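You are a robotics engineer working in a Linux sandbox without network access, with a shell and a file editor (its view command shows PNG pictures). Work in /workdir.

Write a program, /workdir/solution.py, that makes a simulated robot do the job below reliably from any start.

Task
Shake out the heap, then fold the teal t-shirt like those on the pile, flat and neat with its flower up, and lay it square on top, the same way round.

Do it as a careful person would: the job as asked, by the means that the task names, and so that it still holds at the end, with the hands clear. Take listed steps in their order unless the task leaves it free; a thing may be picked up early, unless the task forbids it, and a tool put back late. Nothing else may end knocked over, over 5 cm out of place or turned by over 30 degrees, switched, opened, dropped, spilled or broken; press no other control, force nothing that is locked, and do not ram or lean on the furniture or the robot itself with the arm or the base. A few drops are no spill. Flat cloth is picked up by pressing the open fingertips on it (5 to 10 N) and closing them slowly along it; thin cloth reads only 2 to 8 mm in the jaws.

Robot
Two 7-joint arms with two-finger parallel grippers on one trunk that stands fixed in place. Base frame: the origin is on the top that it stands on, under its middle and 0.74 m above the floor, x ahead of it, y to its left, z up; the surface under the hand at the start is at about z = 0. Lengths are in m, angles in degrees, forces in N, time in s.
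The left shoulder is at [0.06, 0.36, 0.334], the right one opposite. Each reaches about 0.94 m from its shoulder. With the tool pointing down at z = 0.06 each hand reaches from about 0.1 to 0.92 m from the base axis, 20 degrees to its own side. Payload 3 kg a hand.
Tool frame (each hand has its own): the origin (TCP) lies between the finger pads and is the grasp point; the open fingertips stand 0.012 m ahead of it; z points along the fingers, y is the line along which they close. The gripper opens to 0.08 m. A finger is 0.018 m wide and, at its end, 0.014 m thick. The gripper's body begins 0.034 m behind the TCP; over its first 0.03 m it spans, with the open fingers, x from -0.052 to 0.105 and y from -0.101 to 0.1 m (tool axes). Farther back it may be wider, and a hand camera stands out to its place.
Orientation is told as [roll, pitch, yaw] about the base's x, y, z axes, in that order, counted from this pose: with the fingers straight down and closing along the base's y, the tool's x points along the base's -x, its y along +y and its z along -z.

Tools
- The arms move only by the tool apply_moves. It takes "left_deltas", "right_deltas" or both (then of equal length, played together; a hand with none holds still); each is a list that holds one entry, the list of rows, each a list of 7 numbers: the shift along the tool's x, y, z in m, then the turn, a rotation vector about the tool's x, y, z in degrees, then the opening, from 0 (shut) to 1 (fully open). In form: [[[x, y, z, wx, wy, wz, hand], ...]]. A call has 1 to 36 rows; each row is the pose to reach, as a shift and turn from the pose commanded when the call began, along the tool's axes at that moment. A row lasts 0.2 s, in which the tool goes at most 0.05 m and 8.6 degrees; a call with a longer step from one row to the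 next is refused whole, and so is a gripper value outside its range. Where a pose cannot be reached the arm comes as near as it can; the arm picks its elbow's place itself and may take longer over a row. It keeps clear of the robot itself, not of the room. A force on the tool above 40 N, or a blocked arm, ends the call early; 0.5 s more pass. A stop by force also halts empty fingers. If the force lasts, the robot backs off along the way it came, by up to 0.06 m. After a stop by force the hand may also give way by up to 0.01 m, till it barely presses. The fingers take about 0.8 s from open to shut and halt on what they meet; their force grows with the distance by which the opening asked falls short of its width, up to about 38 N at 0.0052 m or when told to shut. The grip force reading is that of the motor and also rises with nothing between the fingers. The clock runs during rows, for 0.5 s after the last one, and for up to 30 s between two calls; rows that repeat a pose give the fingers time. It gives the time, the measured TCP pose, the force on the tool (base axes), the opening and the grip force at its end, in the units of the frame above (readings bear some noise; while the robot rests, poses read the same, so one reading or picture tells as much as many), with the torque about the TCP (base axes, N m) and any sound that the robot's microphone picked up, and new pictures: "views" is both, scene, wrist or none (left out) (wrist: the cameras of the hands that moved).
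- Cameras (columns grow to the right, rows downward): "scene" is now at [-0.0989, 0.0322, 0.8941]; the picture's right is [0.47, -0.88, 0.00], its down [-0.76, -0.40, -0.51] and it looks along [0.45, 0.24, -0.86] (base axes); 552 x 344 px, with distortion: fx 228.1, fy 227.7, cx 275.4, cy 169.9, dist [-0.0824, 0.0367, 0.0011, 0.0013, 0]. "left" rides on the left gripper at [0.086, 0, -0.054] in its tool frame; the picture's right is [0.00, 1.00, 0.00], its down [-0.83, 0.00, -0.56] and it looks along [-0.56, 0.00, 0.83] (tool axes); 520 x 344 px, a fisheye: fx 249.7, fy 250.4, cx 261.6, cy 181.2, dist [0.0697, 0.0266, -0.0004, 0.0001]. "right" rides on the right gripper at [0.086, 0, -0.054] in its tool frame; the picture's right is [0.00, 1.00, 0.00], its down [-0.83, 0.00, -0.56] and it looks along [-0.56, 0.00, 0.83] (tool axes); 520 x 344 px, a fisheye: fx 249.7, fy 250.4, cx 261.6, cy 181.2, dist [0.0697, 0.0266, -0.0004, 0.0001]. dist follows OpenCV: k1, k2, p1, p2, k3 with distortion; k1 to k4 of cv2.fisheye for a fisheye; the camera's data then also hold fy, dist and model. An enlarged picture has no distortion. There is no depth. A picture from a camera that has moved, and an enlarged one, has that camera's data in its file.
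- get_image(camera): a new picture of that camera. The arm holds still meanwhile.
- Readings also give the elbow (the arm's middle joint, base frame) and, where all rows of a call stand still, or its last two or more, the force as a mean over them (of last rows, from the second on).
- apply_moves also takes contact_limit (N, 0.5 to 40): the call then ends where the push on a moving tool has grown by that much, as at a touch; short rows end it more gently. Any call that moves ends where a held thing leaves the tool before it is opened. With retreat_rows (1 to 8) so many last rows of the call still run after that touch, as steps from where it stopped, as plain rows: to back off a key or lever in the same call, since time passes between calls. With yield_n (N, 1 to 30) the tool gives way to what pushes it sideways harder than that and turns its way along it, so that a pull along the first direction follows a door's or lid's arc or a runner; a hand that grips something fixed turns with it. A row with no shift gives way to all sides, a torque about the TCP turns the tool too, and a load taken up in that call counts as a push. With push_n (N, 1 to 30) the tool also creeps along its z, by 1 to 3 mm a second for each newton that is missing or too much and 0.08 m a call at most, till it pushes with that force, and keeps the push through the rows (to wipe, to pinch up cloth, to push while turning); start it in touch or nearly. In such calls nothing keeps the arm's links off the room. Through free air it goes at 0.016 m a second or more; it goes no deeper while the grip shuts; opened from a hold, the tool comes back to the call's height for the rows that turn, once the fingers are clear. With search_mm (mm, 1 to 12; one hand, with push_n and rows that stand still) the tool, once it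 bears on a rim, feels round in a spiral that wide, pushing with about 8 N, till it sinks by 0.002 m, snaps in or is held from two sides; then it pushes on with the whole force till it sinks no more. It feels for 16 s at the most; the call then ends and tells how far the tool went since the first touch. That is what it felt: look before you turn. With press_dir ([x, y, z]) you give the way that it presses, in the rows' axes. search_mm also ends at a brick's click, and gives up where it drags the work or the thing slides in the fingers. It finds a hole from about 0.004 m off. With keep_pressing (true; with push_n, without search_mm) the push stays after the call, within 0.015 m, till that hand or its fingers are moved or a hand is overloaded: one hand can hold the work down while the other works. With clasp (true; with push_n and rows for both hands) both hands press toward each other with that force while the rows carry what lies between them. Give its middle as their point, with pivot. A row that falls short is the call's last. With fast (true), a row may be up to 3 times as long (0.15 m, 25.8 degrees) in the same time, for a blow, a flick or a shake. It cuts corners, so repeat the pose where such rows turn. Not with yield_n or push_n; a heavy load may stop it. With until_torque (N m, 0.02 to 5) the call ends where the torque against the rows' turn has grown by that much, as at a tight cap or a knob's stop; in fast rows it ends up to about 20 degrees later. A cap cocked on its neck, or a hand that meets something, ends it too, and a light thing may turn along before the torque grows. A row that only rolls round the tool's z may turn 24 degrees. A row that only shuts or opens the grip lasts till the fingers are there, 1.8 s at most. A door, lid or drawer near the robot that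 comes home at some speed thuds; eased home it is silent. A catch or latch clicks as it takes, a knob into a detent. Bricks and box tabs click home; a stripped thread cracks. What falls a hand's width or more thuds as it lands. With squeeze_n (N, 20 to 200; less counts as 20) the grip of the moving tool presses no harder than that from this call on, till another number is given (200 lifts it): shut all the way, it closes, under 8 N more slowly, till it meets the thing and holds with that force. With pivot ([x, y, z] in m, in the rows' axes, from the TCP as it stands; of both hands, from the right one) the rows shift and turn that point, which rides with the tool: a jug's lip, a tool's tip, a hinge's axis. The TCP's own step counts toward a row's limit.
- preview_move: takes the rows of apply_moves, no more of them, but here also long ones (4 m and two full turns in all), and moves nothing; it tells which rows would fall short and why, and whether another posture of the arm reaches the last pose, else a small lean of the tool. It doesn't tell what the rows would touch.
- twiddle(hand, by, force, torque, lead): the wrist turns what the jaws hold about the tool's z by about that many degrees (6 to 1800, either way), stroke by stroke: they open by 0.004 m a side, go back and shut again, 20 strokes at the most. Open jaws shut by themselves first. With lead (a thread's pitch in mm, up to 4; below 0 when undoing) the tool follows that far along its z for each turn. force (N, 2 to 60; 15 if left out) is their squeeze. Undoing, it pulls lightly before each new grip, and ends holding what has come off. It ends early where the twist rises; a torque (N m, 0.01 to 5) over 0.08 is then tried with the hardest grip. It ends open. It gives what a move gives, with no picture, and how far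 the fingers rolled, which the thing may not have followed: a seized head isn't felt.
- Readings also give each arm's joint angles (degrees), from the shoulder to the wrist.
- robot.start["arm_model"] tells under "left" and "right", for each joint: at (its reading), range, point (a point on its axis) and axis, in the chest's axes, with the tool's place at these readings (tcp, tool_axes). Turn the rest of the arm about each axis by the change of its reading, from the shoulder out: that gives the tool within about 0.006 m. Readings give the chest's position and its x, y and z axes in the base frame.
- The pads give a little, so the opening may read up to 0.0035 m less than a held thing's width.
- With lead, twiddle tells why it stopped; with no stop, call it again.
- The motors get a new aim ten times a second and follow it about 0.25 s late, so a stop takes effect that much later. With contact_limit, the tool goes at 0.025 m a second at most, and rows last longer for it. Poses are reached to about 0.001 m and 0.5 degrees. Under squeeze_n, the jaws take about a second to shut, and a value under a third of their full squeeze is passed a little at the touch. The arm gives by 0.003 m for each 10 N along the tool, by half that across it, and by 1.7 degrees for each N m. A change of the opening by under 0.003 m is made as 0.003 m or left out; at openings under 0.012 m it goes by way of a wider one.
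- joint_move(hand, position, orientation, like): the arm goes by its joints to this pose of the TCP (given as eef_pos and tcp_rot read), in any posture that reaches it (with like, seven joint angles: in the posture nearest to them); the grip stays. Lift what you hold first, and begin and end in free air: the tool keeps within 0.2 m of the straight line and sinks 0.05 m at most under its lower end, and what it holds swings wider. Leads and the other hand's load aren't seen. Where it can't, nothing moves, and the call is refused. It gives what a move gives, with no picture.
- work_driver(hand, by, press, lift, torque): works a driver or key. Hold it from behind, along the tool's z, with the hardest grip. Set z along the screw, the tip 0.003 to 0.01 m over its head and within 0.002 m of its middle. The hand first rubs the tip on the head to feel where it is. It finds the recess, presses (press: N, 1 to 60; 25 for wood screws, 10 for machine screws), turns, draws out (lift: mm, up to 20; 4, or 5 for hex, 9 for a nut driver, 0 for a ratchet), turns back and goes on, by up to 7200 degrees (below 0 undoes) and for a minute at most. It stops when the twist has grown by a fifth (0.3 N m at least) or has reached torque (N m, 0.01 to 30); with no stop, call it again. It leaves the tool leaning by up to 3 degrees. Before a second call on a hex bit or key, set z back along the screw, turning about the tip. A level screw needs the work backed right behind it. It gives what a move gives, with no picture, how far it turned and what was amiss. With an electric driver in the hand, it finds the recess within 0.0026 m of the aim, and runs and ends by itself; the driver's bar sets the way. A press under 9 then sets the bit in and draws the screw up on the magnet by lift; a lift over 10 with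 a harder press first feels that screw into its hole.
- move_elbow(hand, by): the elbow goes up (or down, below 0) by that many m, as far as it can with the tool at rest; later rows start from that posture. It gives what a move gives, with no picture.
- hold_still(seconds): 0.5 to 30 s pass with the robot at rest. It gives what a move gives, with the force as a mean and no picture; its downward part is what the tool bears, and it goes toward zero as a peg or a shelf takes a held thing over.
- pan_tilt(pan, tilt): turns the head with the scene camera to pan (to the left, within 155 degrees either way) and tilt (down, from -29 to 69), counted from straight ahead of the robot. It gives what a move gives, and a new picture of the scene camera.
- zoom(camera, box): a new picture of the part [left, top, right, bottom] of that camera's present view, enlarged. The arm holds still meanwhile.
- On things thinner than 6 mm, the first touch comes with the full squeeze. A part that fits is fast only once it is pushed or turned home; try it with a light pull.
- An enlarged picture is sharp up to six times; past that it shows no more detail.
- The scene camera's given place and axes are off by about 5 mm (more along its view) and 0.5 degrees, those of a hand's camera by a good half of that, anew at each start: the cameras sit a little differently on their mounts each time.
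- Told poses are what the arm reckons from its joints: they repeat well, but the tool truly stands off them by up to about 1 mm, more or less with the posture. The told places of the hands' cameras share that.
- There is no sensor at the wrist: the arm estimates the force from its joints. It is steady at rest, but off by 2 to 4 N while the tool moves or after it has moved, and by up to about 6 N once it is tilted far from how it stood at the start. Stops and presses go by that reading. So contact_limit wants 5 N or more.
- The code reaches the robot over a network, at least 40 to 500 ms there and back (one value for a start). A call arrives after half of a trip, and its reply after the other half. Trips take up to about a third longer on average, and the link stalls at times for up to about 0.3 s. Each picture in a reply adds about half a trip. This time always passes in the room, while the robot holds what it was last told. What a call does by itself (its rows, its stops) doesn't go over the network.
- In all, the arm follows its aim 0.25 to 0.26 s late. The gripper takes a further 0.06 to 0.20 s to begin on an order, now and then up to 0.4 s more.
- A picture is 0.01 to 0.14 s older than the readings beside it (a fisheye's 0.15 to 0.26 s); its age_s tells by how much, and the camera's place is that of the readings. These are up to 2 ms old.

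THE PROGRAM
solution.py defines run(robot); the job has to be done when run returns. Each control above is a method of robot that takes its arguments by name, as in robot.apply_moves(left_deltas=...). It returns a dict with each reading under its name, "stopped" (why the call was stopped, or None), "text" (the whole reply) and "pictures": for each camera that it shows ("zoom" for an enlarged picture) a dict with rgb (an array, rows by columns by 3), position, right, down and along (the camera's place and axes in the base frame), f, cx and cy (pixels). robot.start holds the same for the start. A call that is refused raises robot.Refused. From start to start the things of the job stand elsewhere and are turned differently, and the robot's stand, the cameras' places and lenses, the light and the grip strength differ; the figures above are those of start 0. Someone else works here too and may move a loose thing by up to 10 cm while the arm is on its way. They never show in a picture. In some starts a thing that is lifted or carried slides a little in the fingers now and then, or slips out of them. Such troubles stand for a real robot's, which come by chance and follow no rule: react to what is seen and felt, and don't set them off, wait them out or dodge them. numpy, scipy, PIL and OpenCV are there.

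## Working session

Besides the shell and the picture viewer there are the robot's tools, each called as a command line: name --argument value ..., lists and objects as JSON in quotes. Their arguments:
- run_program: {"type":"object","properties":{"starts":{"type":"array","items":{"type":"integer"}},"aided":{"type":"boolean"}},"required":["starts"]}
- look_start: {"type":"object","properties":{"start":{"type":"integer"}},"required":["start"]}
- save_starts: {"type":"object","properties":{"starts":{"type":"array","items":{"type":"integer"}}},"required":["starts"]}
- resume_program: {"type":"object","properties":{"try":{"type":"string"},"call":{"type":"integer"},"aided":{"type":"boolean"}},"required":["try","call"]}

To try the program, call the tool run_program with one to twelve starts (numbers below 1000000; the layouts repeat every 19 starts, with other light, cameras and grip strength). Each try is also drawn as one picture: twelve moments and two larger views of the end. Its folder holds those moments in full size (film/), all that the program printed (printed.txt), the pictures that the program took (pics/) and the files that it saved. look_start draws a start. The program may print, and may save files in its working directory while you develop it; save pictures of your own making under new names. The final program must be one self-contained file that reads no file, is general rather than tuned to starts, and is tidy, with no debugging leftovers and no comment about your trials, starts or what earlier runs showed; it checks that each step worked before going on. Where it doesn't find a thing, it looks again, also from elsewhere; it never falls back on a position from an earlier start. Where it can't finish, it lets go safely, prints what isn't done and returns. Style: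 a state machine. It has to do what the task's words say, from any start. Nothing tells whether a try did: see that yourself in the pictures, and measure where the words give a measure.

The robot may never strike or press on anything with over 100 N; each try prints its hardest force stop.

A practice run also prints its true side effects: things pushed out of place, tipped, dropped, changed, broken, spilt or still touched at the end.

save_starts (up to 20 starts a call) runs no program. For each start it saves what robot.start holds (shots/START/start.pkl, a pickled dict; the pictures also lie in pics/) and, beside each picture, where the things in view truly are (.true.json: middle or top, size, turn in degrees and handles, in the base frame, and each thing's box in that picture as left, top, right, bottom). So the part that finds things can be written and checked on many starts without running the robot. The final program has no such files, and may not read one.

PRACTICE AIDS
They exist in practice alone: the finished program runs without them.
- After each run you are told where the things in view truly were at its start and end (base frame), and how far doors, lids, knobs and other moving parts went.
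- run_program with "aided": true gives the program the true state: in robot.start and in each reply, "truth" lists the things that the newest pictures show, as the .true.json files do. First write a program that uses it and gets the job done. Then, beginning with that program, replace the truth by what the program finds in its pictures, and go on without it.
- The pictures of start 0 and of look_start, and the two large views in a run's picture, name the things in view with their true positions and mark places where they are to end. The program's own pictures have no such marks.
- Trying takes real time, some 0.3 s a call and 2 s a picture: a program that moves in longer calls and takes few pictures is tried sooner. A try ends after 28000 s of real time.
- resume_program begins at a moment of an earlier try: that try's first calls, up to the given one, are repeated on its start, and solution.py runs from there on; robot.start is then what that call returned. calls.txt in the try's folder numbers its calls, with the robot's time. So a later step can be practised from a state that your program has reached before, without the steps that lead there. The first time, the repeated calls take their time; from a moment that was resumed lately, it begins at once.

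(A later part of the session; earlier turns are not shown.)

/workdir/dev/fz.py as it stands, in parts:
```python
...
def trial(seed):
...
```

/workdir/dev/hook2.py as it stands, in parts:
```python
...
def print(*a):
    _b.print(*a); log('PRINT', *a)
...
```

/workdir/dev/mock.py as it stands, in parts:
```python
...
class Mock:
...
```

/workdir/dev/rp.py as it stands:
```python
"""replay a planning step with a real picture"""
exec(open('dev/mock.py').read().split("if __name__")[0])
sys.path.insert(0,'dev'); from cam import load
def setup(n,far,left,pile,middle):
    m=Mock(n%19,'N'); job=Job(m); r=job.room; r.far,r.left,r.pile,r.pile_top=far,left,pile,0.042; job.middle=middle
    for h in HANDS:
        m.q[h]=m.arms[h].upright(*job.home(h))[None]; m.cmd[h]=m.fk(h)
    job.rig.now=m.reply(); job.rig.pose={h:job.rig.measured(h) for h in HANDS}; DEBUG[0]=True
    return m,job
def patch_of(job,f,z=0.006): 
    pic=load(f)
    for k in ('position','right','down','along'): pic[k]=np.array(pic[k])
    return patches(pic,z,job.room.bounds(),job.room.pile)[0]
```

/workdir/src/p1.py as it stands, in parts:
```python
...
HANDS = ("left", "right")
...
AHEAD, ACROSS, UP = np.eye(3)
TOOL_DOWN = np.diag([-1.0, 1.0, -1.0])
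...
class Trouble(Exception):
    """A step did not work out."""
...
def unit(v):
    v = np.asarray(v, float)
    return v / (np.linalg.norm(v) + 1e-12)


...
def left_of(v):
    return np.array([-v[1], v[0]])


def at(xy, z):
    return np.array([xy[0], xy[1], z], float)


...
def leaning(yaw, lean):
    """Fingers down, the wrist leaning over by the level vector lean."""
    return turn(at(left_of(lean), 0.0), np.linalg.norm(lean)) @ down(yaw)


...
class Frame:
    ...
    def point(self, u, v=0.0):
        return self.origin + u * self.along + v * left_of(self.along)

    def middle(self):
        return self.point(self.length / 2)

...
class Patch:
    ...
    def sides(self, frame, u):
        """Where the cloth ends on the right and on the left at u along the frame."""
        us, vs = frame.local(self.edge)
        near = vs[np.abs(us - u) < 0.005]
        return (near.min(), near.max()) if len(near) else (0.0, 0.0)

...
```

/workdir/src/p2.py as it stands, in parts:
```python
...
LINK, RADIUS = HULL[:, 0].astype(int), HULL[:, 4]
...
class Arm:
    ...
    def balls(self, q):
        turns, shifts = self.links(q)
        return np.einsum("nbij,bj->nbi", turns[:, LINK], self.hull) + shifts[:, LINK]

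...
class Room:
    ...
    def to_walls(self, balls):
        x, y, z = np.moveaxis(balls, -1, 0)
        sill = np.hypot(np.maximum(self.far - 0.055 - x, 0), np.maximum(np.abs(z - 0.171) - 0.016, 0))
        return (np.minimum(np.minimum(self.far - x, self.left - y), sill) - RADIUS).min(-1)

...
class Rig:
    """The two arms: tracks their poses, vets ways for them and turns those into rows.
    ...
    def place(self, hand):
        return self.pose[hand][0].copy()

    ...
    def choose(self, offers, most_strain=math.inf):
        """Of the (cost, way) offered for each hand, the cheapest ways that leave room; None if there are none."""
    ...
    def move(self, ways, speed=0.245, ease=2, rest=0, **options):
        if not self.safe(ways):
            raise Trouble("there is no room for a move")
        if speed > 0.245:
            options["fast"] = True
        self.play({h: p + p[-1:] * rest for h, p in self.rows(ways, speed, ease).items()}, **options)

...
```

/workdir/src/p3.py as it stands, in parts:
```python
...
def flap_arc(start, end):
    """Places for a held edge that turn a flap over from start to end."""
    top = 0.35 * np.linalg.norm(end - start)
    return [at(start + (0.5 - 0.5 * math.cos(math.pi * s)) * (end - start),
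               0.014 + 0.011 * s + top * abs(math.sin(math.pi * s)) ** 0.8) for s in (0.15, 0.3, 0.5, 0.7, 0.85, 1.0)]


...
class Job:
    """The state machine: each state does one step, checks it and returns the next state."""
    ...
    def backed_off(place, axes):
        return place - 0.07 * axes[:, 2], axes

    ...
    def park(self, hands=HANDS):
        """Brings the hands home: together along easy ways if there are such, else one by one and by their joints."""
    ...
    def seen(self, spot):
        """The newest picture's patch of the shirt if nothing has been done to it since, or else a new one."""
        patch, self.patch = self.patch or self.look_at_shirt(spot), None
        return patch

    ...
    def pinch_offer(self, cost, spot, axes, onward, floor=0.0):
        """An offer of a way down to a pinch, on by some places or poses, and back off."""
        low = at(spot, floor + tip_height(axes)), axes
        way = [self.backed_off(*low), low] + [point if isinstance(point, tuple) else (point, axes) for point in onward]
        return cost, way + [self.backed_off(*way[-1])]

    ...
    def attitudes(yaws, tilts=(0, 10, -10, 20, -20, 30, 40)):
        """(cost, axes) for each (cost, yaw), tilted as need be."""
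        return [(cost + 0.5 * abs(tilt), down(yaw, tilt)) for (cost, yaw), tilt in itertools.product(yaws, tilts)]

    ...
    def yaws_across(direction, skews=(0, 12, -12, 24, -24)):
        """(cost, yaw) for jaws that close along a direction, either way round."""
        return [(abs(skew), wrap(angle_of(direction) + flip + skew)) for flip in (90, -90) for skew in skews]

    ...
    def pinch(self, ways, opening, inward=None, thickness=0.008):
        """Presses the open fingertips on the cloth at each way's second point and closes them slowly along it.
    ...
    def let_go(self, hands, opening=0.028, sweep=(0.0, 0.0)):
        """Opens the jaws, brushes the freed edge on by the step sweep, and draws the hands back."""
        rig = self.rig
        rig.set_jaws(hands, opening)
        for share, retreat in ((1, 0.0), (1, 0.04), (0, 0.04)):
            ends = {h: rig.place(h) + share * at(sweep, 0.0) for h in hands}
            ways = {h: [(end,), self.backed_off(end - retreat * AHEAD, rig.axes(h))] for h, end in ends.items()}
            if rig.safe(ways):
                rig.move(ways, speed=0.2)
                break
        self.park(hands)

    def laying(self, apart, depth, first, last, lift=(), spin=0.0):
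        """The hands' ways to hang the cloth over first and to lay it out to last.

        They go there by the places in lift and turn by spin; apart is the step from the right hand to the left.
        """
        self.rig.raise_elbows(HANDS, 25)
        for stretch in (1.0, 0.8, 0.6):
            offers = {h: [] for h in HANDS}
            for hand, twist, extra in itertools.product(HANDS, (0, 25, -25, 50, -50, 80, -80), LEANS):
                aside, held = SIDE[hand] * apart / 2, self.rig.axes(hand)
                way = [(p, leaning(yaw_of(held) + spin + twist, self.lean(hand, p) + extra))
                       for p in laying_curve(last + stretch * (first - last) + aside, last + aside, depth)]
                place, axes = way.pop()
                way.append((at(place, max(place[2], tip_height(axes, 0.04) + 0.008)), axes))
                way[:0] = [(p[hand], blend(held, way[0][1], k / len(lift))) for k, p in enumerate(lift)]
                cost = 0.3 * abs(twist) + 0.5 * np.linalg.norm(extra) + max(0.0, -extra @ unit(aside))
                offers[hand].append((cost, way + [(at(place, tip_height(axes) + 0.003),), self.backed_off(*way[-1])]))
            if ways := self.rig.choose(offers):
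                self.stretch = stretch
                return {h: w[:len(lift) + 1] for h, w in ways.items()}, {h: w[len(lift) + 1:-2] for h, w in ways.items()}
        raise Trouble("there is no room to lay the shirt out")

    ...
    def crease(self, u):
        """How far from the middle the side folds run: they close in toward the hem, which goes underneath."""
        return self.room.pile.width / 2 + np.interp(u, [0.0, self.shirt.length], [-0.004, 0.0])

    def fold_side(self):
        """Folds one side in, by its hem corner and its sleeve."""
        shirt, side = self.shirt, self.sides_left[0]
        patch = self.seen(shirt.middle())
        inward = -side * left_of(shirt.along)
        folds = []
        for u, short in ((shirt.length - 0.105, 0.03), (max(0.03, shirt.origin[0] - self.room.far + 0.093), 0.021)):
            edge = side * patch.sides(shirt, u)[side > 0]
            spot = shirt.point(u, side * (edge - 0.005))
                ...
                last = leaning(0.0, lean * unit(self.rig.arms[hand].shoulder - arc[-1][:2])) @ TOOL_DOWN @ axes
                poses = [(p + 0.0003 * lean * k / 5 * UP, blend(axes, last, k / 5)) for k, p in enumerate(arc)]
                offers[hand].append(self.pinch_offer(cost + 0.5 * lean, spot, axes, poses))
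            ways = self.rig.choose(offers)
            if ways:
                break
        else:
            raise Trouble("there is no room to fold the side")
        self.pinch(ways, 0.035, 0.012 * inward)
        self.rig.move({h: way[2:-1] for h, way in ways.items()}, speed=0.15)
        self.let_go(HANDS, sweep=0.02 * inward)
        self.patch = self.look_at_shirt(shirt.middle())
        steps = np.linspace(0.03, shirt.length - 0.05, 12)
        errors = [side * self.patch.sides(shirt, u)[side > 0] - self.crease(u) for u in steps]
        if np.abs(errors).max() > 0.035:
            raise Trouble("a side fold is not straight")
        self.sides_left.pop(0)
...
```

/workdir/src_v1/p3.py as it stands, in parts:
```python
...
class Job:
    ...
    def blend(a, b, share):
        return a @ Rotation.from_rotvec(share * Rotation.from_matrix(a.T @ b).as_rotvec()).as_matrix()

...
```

```bash
cd /workdir; cat dev/fz.py; cat dev/mock.py; cat dev/all.sh; cat dev/build.py dev/stop2.py dev/trace.py dev/lg.sh
```

```text
"""fuzz the side folds and the half fold"""
exec(open('dev/rp.py').read())
class Done(Exception): pass
def trial(seed):
    g=np.random.default_rng(seed); n=int(g.integers(19)); m=Mock(n,'N')
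    m,job=setup(n,m.far+g.uniform(-.005,.01),m.left,m.pile,min(0,m.pile.corners()[:,1].min()-.215)); DEBUG[0]=V
    x=np.clip(job.room.far-0.085,.57,.68)+g.uniform(0.0,0.035); f=Frame(np.array([x,job.middle+g.uniform(-.02,.02)]),heading(180+g.uniform(-4,4)),0.428,0.312)
    P=np.array(shirt_poly(0))*[0.428/0.44,1]
    for sd in (1,-1): k=g.choice([0.18,0.2,0.245]); P[:,1]=np.where(sd*P[:,1]>k,sd*k,P[:,1])
    m.cloth=[f.point(*p) for p in P]; job.shirt=f; job.sides_left=[1.0,-1.0]; job.chest=0.15; orig=job.let_go; out=[]
    def let_go(hands,*a,**k):
        if m.state=='fold_side':
            sd=job.sides_left[0]; P[:,1]=sd*np.minimum(sd*P[:,1],job.crease(P[:,0])); m.cloth=[f.point(*p) for p in P]
        out.append([(round(yaw_of(job.rig.axes(h))),round(math.degrees(math.acos(min(1,-job.rig.axes(h)[2,2]))))) for h in hands])
        orig(hands,*a,**k)
    job.let_go=let_go; state=job.fold_side
    try:
        while state!=job.check_packet: m.state=state.__name__; state=state()
        print(seed,n,'ok',out,{k:round(float(min(w[k] for w in m.worst.values())),3) for k in ('arms','wall','gnd')},getattr(m,'swings',0))
    except Trouble as e: print(seed,n,'TROUBLE',m.state,job.sides_left,e,'x=%.3f far=%.3f'%(x,job.room.far))
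V=len(sys.argv)>3
for seed in range(int(sys.argv[1]),int(sys.argv[2])): trial(seed)
"""Offline dry run: kinematic robot, painted pictures, scripted cloth."""
import sys,pickle,json,time
exec(open('src/p1.py').read()+open('src/p2.py').read()+open('src/p3.py').read())
PILES={0:(.163,.562,-17),1:None}
def dens(P,n=12):
    P=np.array(P,float); return np.vstack([np.linspace(a,b,n,endpoint=False) for a,b in zip(P,np.roll(P,-1,0))])
def shirt_poly(tuck):
    t=[(0.27,0.18),(0.36,0.18)] if tuck else [(0.27,0.205),(0.33,0.24)]
    h=[(0,0.157),(0.26,0.157)]+t+[(0.39,0.135),(0.44,0.055),(0.425,0)]
    return h+[(u,-v) for u,v in h[-2::-1]]
class Refused(Exception): pass
class Mock:
    Refused=Refused
    def __init__(s,n,case):
        s.start=pickle.load(open(f'shots/{n}/start.pkl','rb')); s.case=case
        s.arms={h:Arm(s.start,h) for h in HANDS}; s.q={h:np.array([s.start[h+'_joint angles']]) for h in HANDS}
        s.w={h:0.08 for h in HANDS}; s.t=0; s.head=s.start['head pan, tilt']
        T=json.load(open(f'shots/{n}/pics/000_scene.true.json'))['things']; c=np.array(T[0]['centre'][:2])
        s.far=0.645 if c[0]<0.15 else 0.745; s.left=0.545 if c[1]<0 else 0.845
        import glob
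        p=[t for m in (n,n+19) for f in glob.glob(f'shots/{m}/pics/*.true.json') for t in json.load(open(f))['things'] if 'yaw' in t]
        if p: p=max(p,key=lambda t:t['centre'][2]); pc,pa=np.array(p['centre'][:2]),p['yaw']+90
        else:
            b=[as_folded(x) for x in patches(s.start['pictures']['scene'],0.04,Room(s.far,s.left).bounds())]; b=[x for x in b if x][0]; pc,pa=b.point(b.length/2),angle_of(b.along)
        s.pile=Frame(pc-0.106*heading(pa),heading(pa),0.212,0.178)
        s.cloth=[c+0.085*heading(a) for a in range(0,360,30)]; s.cmd={h:s.fk(h) for h in HANDS}
        s.flower=None; s.worst={}; s.state=''; s.room=Room(s.far,s.left,s.pile,0.042); s.calls=0
    def fk(s,h):
        a=s.arms[h]; T,S=a.links(s.q[h]); return T[0,7]@a.tcp+S[0,7],T[0,7]@a.tool
    def reply(s,cams=()):
        s.calls+=1
        r={'t':s.t,'stopped':None,'text':'','pictures':{c:s.paint(c) for c in cams}}
        for h in HANDS:
            p,R=s.fk(h); r[h+'_eef_pos']=p; r[h+'_tcp_rot']=Rotation.from_matrix(R@TOOL_DOWN).as_euler('xyz',degrees=True)
            r[h+'_gripper_width']=s.w[h]; r[h+'_joint angles']=s.q[h][0]
        return r
    def paint(s,cam):
        if cam in HANDS:
            pic=dict(s.start['pictures'][cam]); p,R=s.fk(cam)
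            pic.update(position=p+R@HAND_CAMERA,right=R[:,1],down=R@[-.829,0,-.559],along=R@[-.559,0,.829])
        else:
            pic=dict(s.start['pictures']['scene']); pan,tilt=s.head; R=turn(UP,pan)@turn(ACROSS,tilt)
            pic.update(right=-R[:,1],down=-R[:,2],along=R[:,0])
        H,W=pic['rgb'].shape[:2]; im=np.full((H,W,3),(120,115,110),np.uint8)
        d=rays(pic,np.mgrid[:W,:H].reshape(2,-1).T); g=pic['position']-d*(pic['position'][2]/np.minimum(d[:,2:],-1e-6))
        im[((g[:,0]<s.far)&(g[:,0]>-.1)&(g[:,1]<s.left)&(g[:,1]>s.left-1.24)).reshape(W,H).T]=(160,125,85)
        def poly(P,z,c):
            P=np.insert(dens(P),2,z,axis=1)
            if ((P-pic['position'])@pic['along']).min()>0.03: cv2.fillPoly(im,[np.rint(project(pic,P)*8).astype(np.int32)],c,shift=3)
        def flower(c,z):
            for k in range(5): poly([c+0.025*heading(72*k)+0.011*heading(a) for a in range(0,360,30)],z,(230,230,220))
        if cam in HANDS or s.left<0.6:
            poly(s.pile.corners(),0.042,(40,130,140)); flower(s.pile.point(0.075),0.042)
        if s.cloth is not None: poly(s.cloth,0.006,(40,130,140))
        if s.flower is not None: flower(s.flower,0.01)
        pic['rgb']=im; return pic
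    def note(s):
        b={h:s.arms[h].balls(s.q[h])[0] for h in HANDS}
        v=dict(arms=gap(b['left'],RADIUS,b['right'],RADIUS),wall=min(s.room.to_walls(x) for x in b.values()),gnd=min(s.room.to_ground(x) for x in b.values()),q6=min(q[0,5] for q in s.q.values()),own=min(gap(x[WRIST],RADIUS[WRIST],x[TRUNK],RADIUS[TRUNK]) for x in b.values()))
        w=s.worst.setdefault(s.state,{})
        for k in v: w[k]=min(w.get(k,9),v[k])
    def apply_moves(s,views=None,fast=False,push_n=None,**k):
        hs=[h for h in HANDS if h+'_deltas' in k]; n=len(k[hs[0]+'_deltas'][0]); assert n<=36
        base=dict(s.cmd)
        for i in range(n):
            for h in hs:
                row=k[h+'_deltas'][0][i]; assert 0<=row[6]<=1
                p=base[h][0]+base[h][1]@row[:3]; R=base[h][1]@Rotation.from_rotvec(row[3:6],degrees=True).as_matrix()
                f=3 if fast else 1
                if np.linalg.norm(p-s.cmd[h][0])>0.05*f or np.degrees(Rotation.from_matrix(R.T@s.cmd[h][1]).magnitude())>8.6*f: raise Refused('step')
                s.cmd[h]=p,R
                s.q[h],m=s.arms[h].solve(s.q[h],(p-(0.008*UP if push_n else 0))[None],R[None],8); s.w[h]=max(0.003,row[6]*JAW)
                w=s.worst.setdefault(s.state,{}); w['miss']=min(w.get('miss',0),-m[0])
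            s.note(); s.t+=0.2
        if push_n:
            for h in hs: s.cmd[h]=s.fk(h)
        s.t+=0.7
        if views and s.state=='fold_half': s.cloth=[p-[0.11,0] for p in s.cloth]
        return s.reply(hs if views else ())
    def get_image(s,camera): return s.reply([camera])
    def pan_tilt(s,pan,tilt): s.head=pan,tilt; return s.reply(['scene'])
    def zoom(s,camera,box): return {'pictures':{'zoom':s.paint('scene')}}
    def move_elbow(s,hand,by):
        s.q[hand]=s.arms[hand].upright(*s.fk(hand))[None]; s.t+=2; return s.reply()
    def joint_move(s,hand,position,orientation,like):
        s.swings=getattr(s,'swings',0)+1
        for q in np.linspace(s.q[hand][0],like,20): s.q[hand]=q[None]; s.note()
        s.cmd[hand]=s.fk(hand); s.t+=2; return s.reply()
_choose=Rig.choose
DEBUG=[False]
def why(rig,offers):
    res=rig.rehearse({h:[w for _,w in o] for h,o in offers.items()})
    for h in offers:
        balls,room,strain=res[h]; print('   why unreachable',int(np.isinf(strain).sum())); room=np.where(np.isinf(strain),-9+room,room)
        i=int(np.argmax(room)); b=balls[i]
        terms=dict(wall=rig.room.to_walls(b)-.015,own=gap(b[:,WRIST],RADIUS[WRIST],b[:,TRUNK],RADIUS[TRUNK])-.02,mast=gap(b[:,WRIST],RADIUS[WRIST],MAST[:,:3],MAST[:,3])-.01,gnd=3*rig.room.to_ground(b))
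        w=offers[h][i][1]
        print('   why',h,'ok',int((room>=0).sum()),'/',len(room),'best',round(room[i],3),'cost',offers[h][i][0],{k:(round(float(v.min()),3),int(v.argmin())) for k,v in terms.items()},'of',len(b),np.round(w[1 if len(w)>1 else 0][0],3))
    g=[(gap(res['left'][0][i],RADIUS,res['right'][0][j],RADIUS),i,j) for i in (np.where((res['left'][1]>=0)&np.isfinite(res['left'][2]))[0] if 'left' in offers else [0])[:120] for j in (np.where((res['right'][1]>=0)&np.isfinite(res['right'][2]))[0] if 'right' in offers else [0])[:120]]
    if g: x=max(g,key=lambda x:x[0].min()); k=int(x[0].argmin()); a,b=res['left'][0][x[1],k],res['right'][0][x[2],k]; d=cdist(a,b)-RADIUS[:,None]-RADIUS; print('   why arms',np.round(x[0],3).tolist(),np.unravel_index(d.argmin(),d.shape),a[-6].round(2),b[-6].round(2))
def choose(self,offers,*a):
    r=_choose(self,offers,*a)
    if r is None and DEBUG[0] and not a: why(self,offers)
    return r
Rig.choose=choose
_safe=Rig.safe
def safe(self,ways):
    r=_safe(self,ways)
    if not r and DEBUG[0]: why(self,{h:[(0,w)] for h,w in ways.items()}); print({h:self.joints(h).round() for h in HANDS},{h:yaw_of(self.axes(h)) for h in HANDS})
    return r
Rig.safe=safe
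def dry(n,case,verbose=False):
    DEBUG[0]=verbose; m=Mock(n,case); job=Job(m); G=globals(); job.check_stack=lambda:None
    G['hanging_outline']=lambda pic,grip: np.rint(project(pic,np.array([grip,grip-(0.47 if job.passes else 0.3)*UP,grip-0.1*ACROSS]))).astype(int)
    G['lowest_tip']=lambda sc,a,b,grip: grip+[-0.03,0.03*(-1)**n,-(0.43 if job.passes else 0.24)]
    orig=job.let_go
    m.hem=np.array([-1.,0]); Patch.seam=lambda p,f: 0.05*(f.along@m.hem>0.9); m.up=case=='F'
    def let_go(hands,*a,**k):
        L,R=[job.rig.place(h)[:2] for h in HANDS]; st=m.state; c=(L+R)/2; m.flower=None
        if st.startswith(('spread','turn')) and job.stretch<1: print('   stretch',n,st,job.stretch)
        if st=='spread_by_corners':
            j=1 if n%2 else -1; m.cloth=[c+[x,j*y] for x,y in ((-.01,.26),(.05,.2),(.18,.05),(.25,-.07),(.27,-.14),(.15,-.15),(.03,-.2),(-.01,-.26))]
        elif st=='spread_by_sleeves':
            m.cloth=[c+p for p in ((-.01,.235),(.05,.2),(.06,.157),(.33,.157),(.33,-.157),(.06,-.157),(.05,-.2),(-.01,-.235))]
            m.hem=np.array([-1.,0])
            if case in 'STUV' and not hasattr(m,'did'):
                m.did=1
                m.hem=heading((90,-90,70,-110)['STUV'.index(case)]+10*(n%3-1)); f=Frame(c+[0.18,0]-0.2*m.hem,m.hem); m.cloth=[f.point(*p) for p in shirt_poly(1)]
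        elif st=='spread_by_hem':
            d=np.array([-1.,0]); m.hem=d; m.f=Frame(c-0.025*d,d); m.P=np.array(shirt_poly(n%2)); m.cloth=[m.f.point(*p) for p in m.P]
            if case=='R' and not hasattr(m,'did'): m.did=1; m.f=Frame(c-0.025*d,d); m.cloth=[m.f.point(min(p[0],0.37),p[1]*0.94) for p in m.P]
            if m.up: m.flower=m.f.point(0.29)
        elif st in ('turn_over','spread_by_shoulders'):
            d=np.array([-1.,0]) if st!='turn_over' else np.array([0,1.])*np.sign((R-L)[0]); m.hem=d; m.up=False
            kk=0.33 if st!='turn_over' else 0.28
            f=Frame(c-kk*d,d); m.cloth=[f.point(min(p[0],kk+0.02),p[1]) for p in shirt_poly(1)]
        elif st=='fold_side':
            sd=job.sides_left[0]; m.P[:,1]=sd*np.minimum(sd*m.P[:,1],job.crease(m.P[:,0])); m.cloth=[m.f.point(*p) for p in m.P]
        elif st=='fold_half':
            m.cloth=[c+p for p in ((-.175,.09),(.03,.092),(.045,.05),(.045,-.05),(.03,-.092),(-.175,-.09))]; m.flower=c+[-0.095,0]
        elif st=='tow': m.cloth=None
        if verbose or st=='tow': print('   release',st,[(h,np.round(job.rig.place(h),3).tolist(),round(yaw_of(job.rig.axes(h))),round(math.degrees(math.acos(min(1,-job.rig.axes(h)[2,2]))))) for h in hands])
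        orig(hands,*a,**k)
    job.let_go=let_go
    state=job.survey; out=[]
    while state:
        m.state=state.__name__; t=time.time(); t0=m.t
        try: state=state()
        except Trouble as e:
            import traceback
            print(n,case,'TROUBLE in',m.state,e,[f.name+':%d'%f.lineno for f in traceback.extract_tb(e.__traceback__)][1:]); return job,m
        if verbose: print(m.state,'cpu %.1f sim %.0f'%(time.time()-t,m.t-t0),{k:round(float(v),3) for k,v in m.worst.get(m.state,{}).items()})
    print(n,case,'turned'*('turn_over' in m.worst),job.spreads,getattr(m,'swings',0),'ok t=%.0f calls=%d middle=%.2f top=%.3f'%(m.t,m.calls,job.middle,job.room.pile_top),{k:(round(float(min(w[k] for w in m.worst.values())),3),min(m.worst,key=lambda s:m.worst[s][k])) for k in ('arms','wall','q6','gnd','own')})
    return job,m
if __name__=='__main__':
    ns=[int(a) for a in sys.argv[2:]]
    for n in ns:
        for case in sys.argv[1].replace('v',''): dry(n,case,'v' in sys.argv[1])
c=${1:-F}
(OMP_NUM_THREADS=1 python3 dev/mock.py $c 0 1 2 3 4 5 6 7 8 9 > /tmp/a.txt 2>&1 &  OMP_NUM_THREADS=1 python3 dev/mock.py $c 10 11 12 13 14 15 16 17 18 > /tmp/b.txt 2>&1; wait); cat /tmp/a.txt /tmp/b.txt | cut -c1-260
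import sys,re
s=open('src/p1.py').read()+open('src/p2.py').read()+open('src/p3.py').read()
if len(sys.argv)>1:
    body=s[s.index('# ------------------------------------------------------------ states'):]
    states=[n for n in re.findall(r'    def (\w+)\(self\):',body) if n not in ('find_shirt','hem_from_head','give_up','goal','shoulders')]
    s+='\n_STATES=%r\n'%states+open('dev/hook2.py').read()
    for f in sys.argv[1:]:
        if f!='-': s+=open(f).read()
open('solution.py','w').write(s)
compile(s,'solution.py','exec')
_rec = Job.recover
def _stop(self):
    self.recovers = getattr(self, 'recovers', 0) + 1
    if self.recovers > 2 or self.rig.now['t'] > 200:
        self.rig.picture('scene')
        log('DEV STOP')
        return None
    return _rec(self)
_stop.__name__ = 'recover'
Job.recover = _stop
_let = Job.let_go
def _let2(self, hands, *a, **k):
    log('   let_go', {h: (self.rig.place(h), yaw_of(self.rig.axes(h)), self.rig.axes(h)[:, 2]) for h in hands})
    return _let(self, hands, *a, **k)
Job.let_go = _let2
_pinch = Job.pinch
def _pinch2(self, ways, *a, **k):
    log('   pinch', {h: (w[1][0], yaw_of(w[1][1]), w[1][1][:, 2]) for h, w in ways.items()})
    return _pinch(self, ways, *a, **k)
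Job.pinch = _pinch2
# usage: lg.sh run [from-state-regex] ; brief log without plain moves
grep -v TRUE runs/$1/log.txt | grep -v -E "^#[0-9]+ (apply|joint|move_)[^!]*$" | cut -c1-${2:-230}
```

```bash
cd /workdir; python3 dev/fz.py 18 19 v; python3 dev/fz.py 31 32 v
```

```text
   why unreachable 70
   why left ok 0 / 70 best -8.96 cost 29.0 {'wall': (0.036, 0), 'own': (0.193, 1), 'mast': (0.208, 7), 'gnd': (0.093, 22)} of 25 [ 0.366 -0.421  0.013]
   why unreachable 12
   why right ok 5 / 70 best 0.011 cost 10.0 {'wall': (0.011, 19), 'own': (0.222, 6), 'mast': (0.411, 22), 'gnd': (0.052, 16)} of 25 [ 0.655 -0.359  0.014]
   why unreachable 70
   why left ok 0 / 70 best -8.977 cost 22.0 {'wall': (0.023, 23), 'own': (0.195, 0), 'mast': (0.298, 4), 'gnd': (0.096, 21)} of 24 [ 0.655 -0.359  0.014]
   why unreachable 19
   why right ok 47 / 70 best 0.113 cost 22.0 {'wall': (0.189, 14), 'own': (0.116, 17), 'mast': (0.271, 21), 'gnd': (0.128, 15)} of 24 [ 0.366 -0.421  0.014]
   why unreachable 210
   why left ok 0 / 210 best -8.96 cost 29.0 {'wall': (0.036, 0), 'own': (0.193, 1), 'mast': (0.208, 7), 'gnd': (0.093, 22)} of 25 [ 0.366 -0.421  0.013]
   why unreachable 47
   why right ok 10 / 210 best 0.011 cost 10.0 {'wall': (0.011, 19), 'own': (0.222, 6), 'mast': (0.411, 22), 'gnd': (0.052, 16)} of 25 [ 0.655 -0.359  0.014]
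   why unreachable 210
   why left ok 0 / 210 best -8.977 cost 22.0 {'wall': (0.023, 23), 'own': (0.195, 0), 'mast': (0.298, 4), 'gnd': (0.096, 21)} of 24 [ 0.655 -0.359  0.014]
   why unreachable 94
   why right ok 90 / 210 best 0.113 cost 22.0 {'wall': (0.189, 14), 'own': (0.116, 17), 'mast': (0.271, 21), 'gnd': (0.128, 15)} of 24 [ 0.366 -0.421  0.014]
18 16 TROUBLE fold_side [1.0, -1.0] there is no room to fold the side x=0.676 far=0.751
   why unreachable 70
   why left ok 0 / 70 best -8.96 cost 29.0 {'wall': (0.036, 0), 'own': (0.193, 1), 'mast': (0.175, 26), 'gnd': (0.115, 16)} of 27 [ 0.362 -0.432  0.013]
   why unreachable 13
   why right ok 4 / 70 best 0.005 cost 10.0 {'wall': (0.005, 20), 'own': (0.217, 7), 'mast': (0.403, 24), 'gnd': (0.052, 16)} of 27 [ 0.652 -0.346  0.014]
   why unreachable 70
   why left ok 0 / 70 best -8.99 cost 22.0 {'wall': (0.01, 24), 'own': (0.195, 0), 'mast': (0.297, 4), 'gnd': (0.086, 23)} of 26 [ 0.652 -0.346  0.014]
   why unreachable 23
   why right ok 40 / 70 best 0.113 cost 22.0 {'wall': (0.183, 14), 'own': (0.117, 16), 'mast': (0.253, 23), 'gnd': (0.128, 15)} of 26 [ 0.362 -0.432  0.014]
   why unreachable 210
   why left ok 0 / 210 best -8.96 cost 29.0 {'wall': (0.036, 0), 'own': (0.193, 1), 'mast': (0.175, 26), 'gnd': (0.115, 16)} of 27 [ 0.362 -0.432  0.013]
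   why unreachable 53
   why right ok 8 / 210 best 0.006 cost 29.5 {'wall': (0.006, 20), 'own': (0.203, 10), 'mast': (0.363, 26), 'gnd': (0.022, 24)} of 27 [ 0.652 -0.346  0.014]
   why unreachable 210
   why left ok 0 / 210 best -8.99 cost 22.0 {'wall': (0.01, 24), 'own': (0.195, 0), 'mast': (0.297, 4), 'gnd': (0.086, 23)} of 26 [ 0.652 -0.346  0.014]
   why unreachable 88
   why right ok 90 / 210 best 0.113 cost 22.0 {'wall': (0.183, 14), 'own': (0.117, 16), 'mast': (0.253, 23), 'gnd': (0.128, 15)} of 26 [ 0.362 -0.432  0.014]
31 10 TROUBLE fold_side [1.0, -1.0] there is no room to fold the side x=0.680 far=0.741
```

```bash
cd /workdir; python3 - <<'E'
s=open('src/p3.py').read()
a=s.index('    def fold_side(self):'); b=s.index('        self.pinch(ways, 0.035, 0.012 * inward)')
new='''    def side_offers(self, patch, side, hands, leans, inset):
        """Offers for one hand to turn over the sleeve, taken so far within its edge, and for the other the hem corner."""
        shirt, offers = self.shirt, {h: [] for h in hands}
        inward = -side * left_of(shirt.along)
        stations = (shirt.length - 0.105, inset, 0.03), (max(0.03, shirt.origin[0] - self.room.far + 0.093), 0.0, 0.021)
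        for hand, (u, within, short) in zip(hands, stations):
            edge = side * patch.sides(shirt, u)[side > 0] - within
            spot = shirt.point(u, side * (edge - 0.005))
            arc = flap_arc(spot + 0.012 * inward, shirt.point(u, side * (2 * self.crease(u) - edge + short)))
            for lean, (cost, axes) in itertools.product(leans, self.attitudes(self.yaws_across(inward))):
                last = leaning(0.0, lean * unit(self.rig.arms[hand].shoulder - arc[-1][:2])) @ TOOL_DOWN @ axes
                poses = [(p + 0.0003 * lean * k / 5 * UP, blend(axes, last, k / 5)) for k, p in enumerate(arc)]
                offers[hand].append(self.pinch_offer(cost + 0.5 * lean, spot, axes, poses))
        return offers

    def fold_side(self):
        """Folds one side in, by its hem corner and its sleeve."""
        shirt, side = self.shirt, self.sides_left[0]
        patch = self.seen(shirt.middle())
        inward = -side * left_of(shirt.along)
        order = HANDS if inward[1] > 0 else HANDS[::-1]
        for inset, leans, hands in itertools.product((0.0, 0.025, 0.05), ((0,), (0, 15, 30)), (order, order[::-1])):
            if ways := self.rig.choose(self.side_offers(patch, side, hands, leans, inset)):
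                break
        else:
            raise Trouble("there is no room to fold the side")
'''
s=s[:a]+new+s[b:]
open('src/p3.py','w').write(s)
E
(OMP_NUM_THREADS=1 python3 dev/fz.py 0 25 > /tmp/a.txt & OMP_NUM_THREADS=1 python3 dev/fz.py 25 50 > /tmp/b.txt; wait); cat /tmp/a.txt /tmp/b.txt
```

```text
0 16 ok [[(-21, 20), (3, 10)], [(3, 10), (159, 20)], [(-102, 5), (-56, 40)]] {'arms': 0.04, 'wall': 0.01, 'gnd': 0.005} 2
1 8 ok [[(-2, 0), (-2, 20)], [(10, 20), (22, 10)], [(42, 37), (103, 16)]] {'arms': 0.024, 'wall': -0.004, 'gnd': 0.017} 2
2 15 ok [[(-179, 10), (-11, 20)], [(1, 20), (169, 10)], [(-105, 27), (-38, 33)]] {'arms': 0.019, 'wall': 0.005, 'gnd': 0.017} 2
3 15 ok [[(-3, 0), (-3, 20)], [(9, 20), (177, 10)], [(51, 39), (102, 27)]] {'arms': 0.027, 'wall': 0.007, 'gnd': 0.014} 2
4 13 ok [[(-23, 20), (-11, 20)], [(13, 20), (13, 10)], [(-105, 27), (-54, 40)]] {'arms': 0.019, 'wall': 0.01, 'gnd': 0.012} 3
5 12 ok [[(-16, 20), (-28, 20)], [(-4, 10), (-4, 20)], [(-109, 5), (-47, 25)]] {'arms': 0.028, 'wall': 0.003, 'gnd': 0.006} 1
6 8 ok [[(-176, 10), (-8, 20)], [(4, 20), (4, 0)], [(-102, 26), (-35, 31)]] {'arms': 0.022, 'wall': 0.016, 'gnd': 0.017} 3
7 17 ok [[(-14, 10), (-14, 20)], [(10, 20), (178, 10)], [(53, 40), (103, 16)]] {'arms': 0.033, 'wall': 0.005, 'gnd': 0.013} 2
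8 13 ok [[(-177, 40), (-9, 20)], [(3, 10), (3, 10)], [(-102, 16), (-71, 44)]] {'arms': 0.029, 'wall': 0.003, 'gnd': 0.017} 0
9 8 ok [[(-22, 20), (-10, 20)], [(14, 20), (14, 10)], [(-88, 25), (-53, 40)]] {'arms': 0.03, 'wall': 0.011, 'gnd': 0.012} 2
10 14 ok [[(-12, 20), (-24, 20)], [(0, 20), (168, 20)], [(-106, 20), (-55, 40)]] {'arms': 0.019, 'wall': 0.017, 'gnd': 0.006} 0
11 2 ok [[(-3, 10), (-15, 20)], [(-3, 20), (177, 40)], [(-108, 16), (-77, 45)]] {'arms': 0.02, 'wall': 0.011, 'gnd': 0.017} 1
12 11 ok [[(-1, 10), (-1, 10)], [(-1, 10), (-1, 10)], [(-106, 16), (-60, 41)]] {'arms': 0.033, 'wall': 0.003, 'gnd': 0.021} 1
13 17 ok [[(-171, 10), (-15, 20)], [(9, 20), (21, 20)], [(51, 39), (102, 27)]] {'arms': 0.02, 'wall': 0.007, 'gnd': 0.014} 3
14 2 ok [[(-11, 20), (-11, 20)], [(13, 20), (25, 20)], [(-104, 16), (-53, 40)]] {'arms': 0.032, 'wall': 0.012, 'gnd': 0.012} 3
15 17 ok [[(-23, 10), (-11, 20)], [(1, 10), (169, 10)], [(-105, 27), (-38, 33)]] {'arms': 0.016, 'wall': 0.009, 'gnd': 0.017} 1
16 10 ok [[(-179, 10), (1, 10)], [(1, 10), (157, 10)], [(-104, 5), (-57, 40)]] {'arms': 0.032, 'wall': 0.01, 'gnd': 0.012} 2
17 14 ok [[(-14, 20), (-26, 20)], [(10, 10), (-2, 20)], [(-92, 20), (-45, 25)]] {'arms': 0.029, 'wall': 0.019, 'gnd': 0.005} 2
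18 16 ok [[(-8, 20), (-20, 20)], [(4, 10), (16, 10)], [(-101, 5), (-51, 39)]] {'arms': 0.032, 'wall': 0.015, 'gnd': 0.005} 2
19 11 ok [[(-2, 10), (-2, 10)], [(-2, 10), (-2, 10)], [(-107, 16), (-60, 41)]] {'arms': 0.033, 'wall': 0.001, 'gnd': 0.021} 1
20 16 ok [[(-1, 10), (-1, 10)], [(-1, 10), (155, 10)], [(-106, 5), (-59, 41)]] {'arms': 0.025, 'wall': 0.012, 'gnd': 0.008} 2
21 5 ok [[(-179, 40), (-23, 20)], [(13, 20), (169, 40)], [(-104, 16), (-54, 40)]] {'arms': 0.021, 'wall': 0.008, 'gnd': 0.012} 1
22 14 ok [[(0, 10), (0, 10)], [(0, 10), (168, 10)], [(-105, 5), (-59, 41)]] {'arms': 0.032, 'wall': 0.018, 'gnd': 0.005} 0
23 0 ok [[(-179, 30), (1, 10)], [(1, 10), (1, 10)], [(-104, 16), (-57, 40)]] {'arms': 0.03, 'wall': 0.005, 'gnd': 0.021} 1
24 7 ok [[(1, 20), (-23, 20)], [(1, 20), (157, 20)], [(-104, 5), (-54, 40)]] {'arms': 0.025, 'wall': 0.009, 'gnd': 0.012} 2
25 9 ok [[(-4, 10), (-4, 10)], [(-4, 20), (20, 10)], [(-94, 5), (-47, 38)]] {'arms': 0.025, 'wall': 0.012, 'gnd': 0.005} 2
26 16 ok [[(3, 10), (3, 10)], [(3, 10), (159, 10)], [(-102, 5), (-56, 40)]] {'arms': 0.032, 'wall': 0.011, 'gnd': 0.006} 2
27 0 ok [[(-177, 30), (3, 10)], [(3, 10), (3, 10)], [(-102, 16), (-55, 40)]] {'arms': 0.031, 'wall': 0.008, 'gnd': 0.021} 1
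28 12 ok [[(-4, 20), (-16, 20)], [(-5, 15), (-4, 20)], [(-94, 20), (-47, 25)]] {'arms': 0.022, 'wall': 0.002, 'gnd': 0.006} 1
29 17 ok [[(-3, 0), (-3, 20)], [(9, 20), (21, 20)], [(51, 39), (102, 16)]] {'arms': 0.034, 'wall': 0.015, 'gnd': 0.014} 2
30 2 ok [[(-178, 20), (2, 10)], [(2, 10), (2, 10)], [(-103, 16), (-56, 40)]] {'arms': 0.034, 'wall': 0.009, 'gnd': 0.021} 1
31 10 ok [[(-11, 20), (-23, 20)], [(1, 20), (25, 10)], [(-104, 5), (-53, 40)]] {'arms': 0.02, 'wall': 0.011, 'gnd': 0.005} 2
32 16 ok [[(1, 20), (-23, 20)], [(1, 10), (157, 10)], [(-104, 5), (-53, 40)]] {'arms': 0.028, 'wall': 0.014, 'gnd': 0.008} 2
33 16 ok [[(-11, 20), (-23, 20)], [(1, 20), (169, 20)], [(-105, 20), (-54, 40)]] {'arms': 0.023, 'wall': 0.01, 'gnd': 0.01} 2
34 1 ok [[(0, 10), (0, 10)], [(0, 10), (0, 10)], [(-105, 16), (-59, 41)]] {'arms': 0.034, 'wall': 0.001, 'gnd': 0.021} 1
35 1 ok [[(-171, 40), (-15, 20)], [(9, 20), (21, 20)], [(51, 39), (102, 27)]] {'arms': 0.024, 'wall': 0.011, 'gnd': 0.014} 0
36 7 ok [[(1, 20), (-23, 20)], [(1, 20), (157, 20)], [(-104, 20), (-53, 40)]] {'arms': 0.021, 'wall': 0.012, 'gnd': 0.012} 2
37 3 ok [[(-1, 10), (-1, 10)], [(-1, 10), (179, 30)], [(-106, 16), (-60, 41)]] {'arms': 0.021, 'wall': 0.014, 'gnd': 0.021} 1
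38 4 ok [[(-177, 10), (-9, 20)], [(3, 20), (3, 0)], [(-102, 27), (-51, 39)]] {'arms': 0.018, 'wall': 0.008, 'gnd': 0.014} 3
39 18 ok [[(1, 10), (1, 10)], [(1, 10), (1, 10)], [(-104, 16), (-58, 41)]] {'arms': 0.03, 'wall': 0.008, 'gnd': 0.021} 0
40 10 ok [[(-10, 20), (-22, 20)], [(2, 20), (158, 20)], [(-104, 20), (-53, 40)]] {'arms': 0.022, 'wall': 0.005, 'gnd': 0.012} 0
41 12 ok [[(-177, 20), (3, 10)], [(3, 10), (3, 10)], [(-102, 5), (-56, 40)]] {'arms': 0.025, 'wall': 0.001, 'gnd': 0.005} 2
42 1 ok [[(-159, 40), (-15, 20)], [(9, 20), (21, 20)], [(51, 39), (102, 27)]] {'arms': 0.019, 'wall': 0.014, 'gnd': 0.014} 0
43 9 ok [[(1, 10), (1, 10)], [(1, 10), (157, 10)], [(-89, 5), (-42, 37)]] {'arms': 0.026, 'wall': 0.009, 'gnd': 0.005} 2
44 12 ok [[(-3, 10), (-3, 10)], [(-3, 20), (165, 10)], [(-108, 5), (-46, 25)]] {'arms': 0.021, 'wall': 0.013, 'gnd': 0.005} 1
45 17 ok [[(-180, 10), (-12, 20)], [(12, 20), (168, 10)], [(55, 41), (106, 27)]] {'arms': 0.024, 'wall': 0.013, 'gnd': 0.011} 2
46 9 ok [[(3, 10), (27, 20)], [(3, 10), (159, 10)], [(-102, 5), (-51, 39)]] {'arms': 0.023, 'wall': 0.021, 'gnd': 0.008} 3
47 1 ok [[(-176, 40), (-20, 20)], [(4, 10), (4, 10)], [(-86, 5), (-39, 23)]] {'arms': 0.021, 'wall': 0.006, 'gnd': 0.017} 0
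48 2 ok [[(-179, 40), (-11, 20)], [(13, 20), (169, 40)], [(-104, 16), (-53, 40)]] {'arms': 0.021, 'wall': 0.016, 'gnd': 0.012} 0
49 0 ok [[(-179, 40), (-11, 20)], [(1, 10), (1, 10)], [(-104, 16), (-53, 40)]] {'arms': 0.025, 'wall': 0.013, 'gnd': 0.012} 0
```

```bash
cd /workdir; cat > dev/fz2.py <<'E'
exec(open('dev/fz.py').read().split('V=len')[0]); V=False
_note=Mock.note
def note(s):
    _note(s)
    for h in HANDS:
        b=s.arms[h].balls(s.q[h])[0]; w=s.room.to_walls(b)
        if w<0.005:
            import traceback
            k=[i for i in range(len(b))]; 
            x,y,z=b.T; sill=np.hypot(np.maximum(s.far-0.055-x,0),np.maximum(np.abs(z-0.171)-0.016,0))-RADIUS
            print('   ',s.state,h,round(w,3),[f.name for f in traceback.extract_stack()][3:-4],np.round(s.fk(h)[0],3),'ball',sill.argmin(),round(sill.min(),3))
Mock.note=note
for seed in sys.argv[1:]: trial(int(seed))
E
python3 dev/fz2.py 1 19 41 8
```

```text
    fold_half left 0.001 ['let_go', 'let_go', 'move'] [0.493 0.118 0.077] ball 20 0.001
    fold_half left -0.004 ['let_go', 'let_go', 'move'] [0.498 0.127 0.092] ball 20 -0.004
    fold_half left -0.003 ['let_go', 'let_go', 'park', 'move'] [0.497 0.128 0.121] ball 20 -0.003
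1 8 ok [[(-2, 0), (-2, 20)], [(10, 20), (22, 10)], [(42, 37), (103, 16)]] {'arms': 0.024, 'wall': -0.004, 'gnd': 0.017} 2
    fold_half right 0.003 ['let_go', 'let_go', 'move'] [ 0.589 -0.119  0.075] ball 20 0.003
    fold_half right 0.001 ['let_go', 'let_go', 'move'] [ 0.59  -0.131  0.089] ball 20 0.001
19 11 ok [[(-2, 10), (-2, 10)], [(-2, 10), (-2, 10)], [(-107, 16), (-60, 41)]] {'arms': 0.033, 'wall': 0.001, 'gnd': 0.021} 1
    fold_half right 0.003 ['let_go', 'let_go', 'move'] [ 0.588 -0.24   0.076] ball 20 0.003
    fold_half right 0.001 ['let_go', 'let_go', 'move'] [ 0.59  -0.251  0.09 ] ball 20 0.001
41 12 ok [[(-177, 20), (3, 10)], [(3, 10), (3, 10)], [(-102, 5), (-56, 40)]] {'arms': 0.025, 'wall': 0.001, 'gnd': 0.005} 2
    fold_half right 0.004 ['let_go', 'let_go', 'move'] [ 0.591 -0.104  0.073] ball 20 0.004
    fold_half right 0.003 ['let_go', 'let_go', 'move'] [ 0.59  -0.117  0.086] ball 20 0.003
8 13 ok [[(-177, 40), (-9, 20)], [(3, 10), (3, 10)], [(-102, 16), (-71, 44)]] {'arms': 0.029, 'wall': 0.003, 'gnd': 0.017} 0
```

```bash
cd /workdir; python3 - <<'E'
s=open('src/p3.py').read()
a=s.index('        for share, retreat in ((1, 0.0), (1, 0.04), (0, 0.04)):'); b=s.index('        self.park(hands)\n\n    def laying')
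new='''        offers = {h: [] for h in hands}
        for hand, share, retreat in itertools.product(hands, (1.0, 0.6, 0.0), (0.0, 0.03, 0.06)):
            end = rig.place(hand) + share * at(sweep, 0.0)
            offers[hand].append((60 * (1 - share) + 150 * retreat, [(end,), self.backed_off(end - retreat * AHEAD, rig.axes(hand))]))
        if ways := rig.choose(offers):
            rig.move(ways, speed=0.2)
'''
s=s[:a]+new+s[b:]
s=s.replace("                self.stretch = stretch\n","")
open('src/p3.py','w').write(s)
m=open('dev/mock.py').read()
m=m.replace("        if st.startswith(('spread','turn')) and job.stretch<1: print('   stretch',n,st,job.stretch)\n","")
open('dev/mock.py','w').write(m)
E
cat > /tmp/pre.py <<'E'
E
python3 - <<'E'
s=open('/workdir/dev/fz2.py').read()
s=s.replace("Mock.note=note","""Mock.note=note
_mv=Rig.move
def mv(self,ways,*a,**k):
    import traceback
    if traceback.extract_stack()[-2].name=='let_go': print('   sweep',{h:(round(float(np.linalg.norm(w[0][0]-self.place(h))),3),round(float((Job.backed_off(w[0][0],self.axes(h))[0]-w[1][0])[0]),3)) for h,w in ways.items()})
    return _mv(self,ways,*a,**k)
Rig.move=mv""")
open('/workdir/dev/fz2.py','w').write(s)
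E
python3 dev/fz2.py 1 19 41 8 5 28 34 12
```

```text
   sweep {'left': (0.02, 0.0), 'right': (0.02, 0.0)}
   sweep {'left': (0.02, 0.0), 'right': (0.02, 0.0)}
   sweep {'left': (0.04, 0.03), 'right': (0.04, 0.0)}
1 8 ok [[(-2, 0), (-2, 20)], [(10, 20), (22, 10)], [(42, 37), (103, 16)]] {'arms': 0.024, 'wall': 0.014, 'gnd': 0.017} 2
   sweep {'left': (0.02, 0.0), 'right': (0.02, 0.0)}
   sweep {'left': (0.02, 0.0), 'right': (0.02, 0.0)}
   sweep {'left': (0.04, 0.03), 'right': (0.04, 0.03)}
19 11 ok [[(-2, 10), (-2, 10)], [(-2, 10), (-2, 10)], [(-107, 16), (-60, 41)]] {'arms': 0.033, 'wall': 0.01, 'gnd': 0.021} 1
   sweep {'left': (0.02, 0.0), 'right': (0.02, 0.0)}
   sweep {'left': (0.02, 0.0), 'right': (0.02, 0.0)}
   sweep {'left': (0.04, 0.0), 'right': (0.04, 0.03)}
41 12 ok [[(-177, 20), (3, 10)], [(3, 10), (3, 10)], [(-102, 5), (-56, 40)]] {'arms': 0.025, 'wall': 0.013, 'gnd': 0.005} 2
   sweep {'left': (0.02, 0.0), 'right': (0.02, 0.0)}
   sweep {'left': (0.02, 0.0), 'right': (0.02, 0.0)}
   sweep {'left': (0.04, 0.03), 'right': (0.04, 0.03)}
8 13 ok [[(-177, 40), (-9, 20)], [(3, 10), (3, 10)], [(-102, 16), (-71, 44)]] {'arms': 0.029, 'wall': 0.01, 'gnd': 0.017} 0
   sweep {'left': (0.02, 0.0), 'right': (0.02, 0.03)}
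   sweep {'left': (0.02, 0.03), 'right': (0.02, 0.0)}
   sweep {'left': (0.04, 0.03), 'right': (0.04, 0.03)}
5 12 ok [[(-16, 20), (-28, 20)], [(-4, 10), (-4, 20)], [(-109, 5), (-47, 25)]] {'arms': 0.028, 'wall': 0.014, 'gnd': 0.006} 2
   sweep {'left': (0.02, 0.0), 'right': (0.02, 0.03)}
   sweep {'left': (0.02, 0.03), 'right': (0.02, 0.0)}
   sweep {'left': (0.04, 0.0), 'right': (0.04, 0.03)}
28 12 ok [[(-4, 20), (-16, 20)], [(-5, 15), (-4, 20)], [(-110, 20), (-62, 29)]] {'arms': 0.026, 'wall': 0.011, 'gnd': 0.006} 1
   sweep {'left': (0.02, 0.0), 'right': (0.02, 0.0)}
   sweep {'left': (0.02, 0.0), 'right': (0.02, 0.0)}
   sweep {'left': (0.04, 0.0), 'right': (0.04, 0.03)}
34 1 ok [[(0, 10), (0, 10)], [(0, 10), (0, 10)], [(-105, 16), (-59, 41)]] {'arms': 0.034, 'wall': 0.014, 'gnd': 0.021} 1
   sweep {'left': (0.02, 0.0), 'right': (0.02, 0.0)}
   sweep {'left': (0.02, 0.0), 'right': (0.02, 0.0)}
   sweep {'left': (0.04, 0.0), 'right': (0.04, 0.03)}
12 11 ok [[(-1, 10), (-1, 10)], [(-1, 10), (-1, 10)], [(-106, 16), (-60, 41)]] {'arms': 0.033, 'wall': 0.013, 'gnd': 0.021} 1
```

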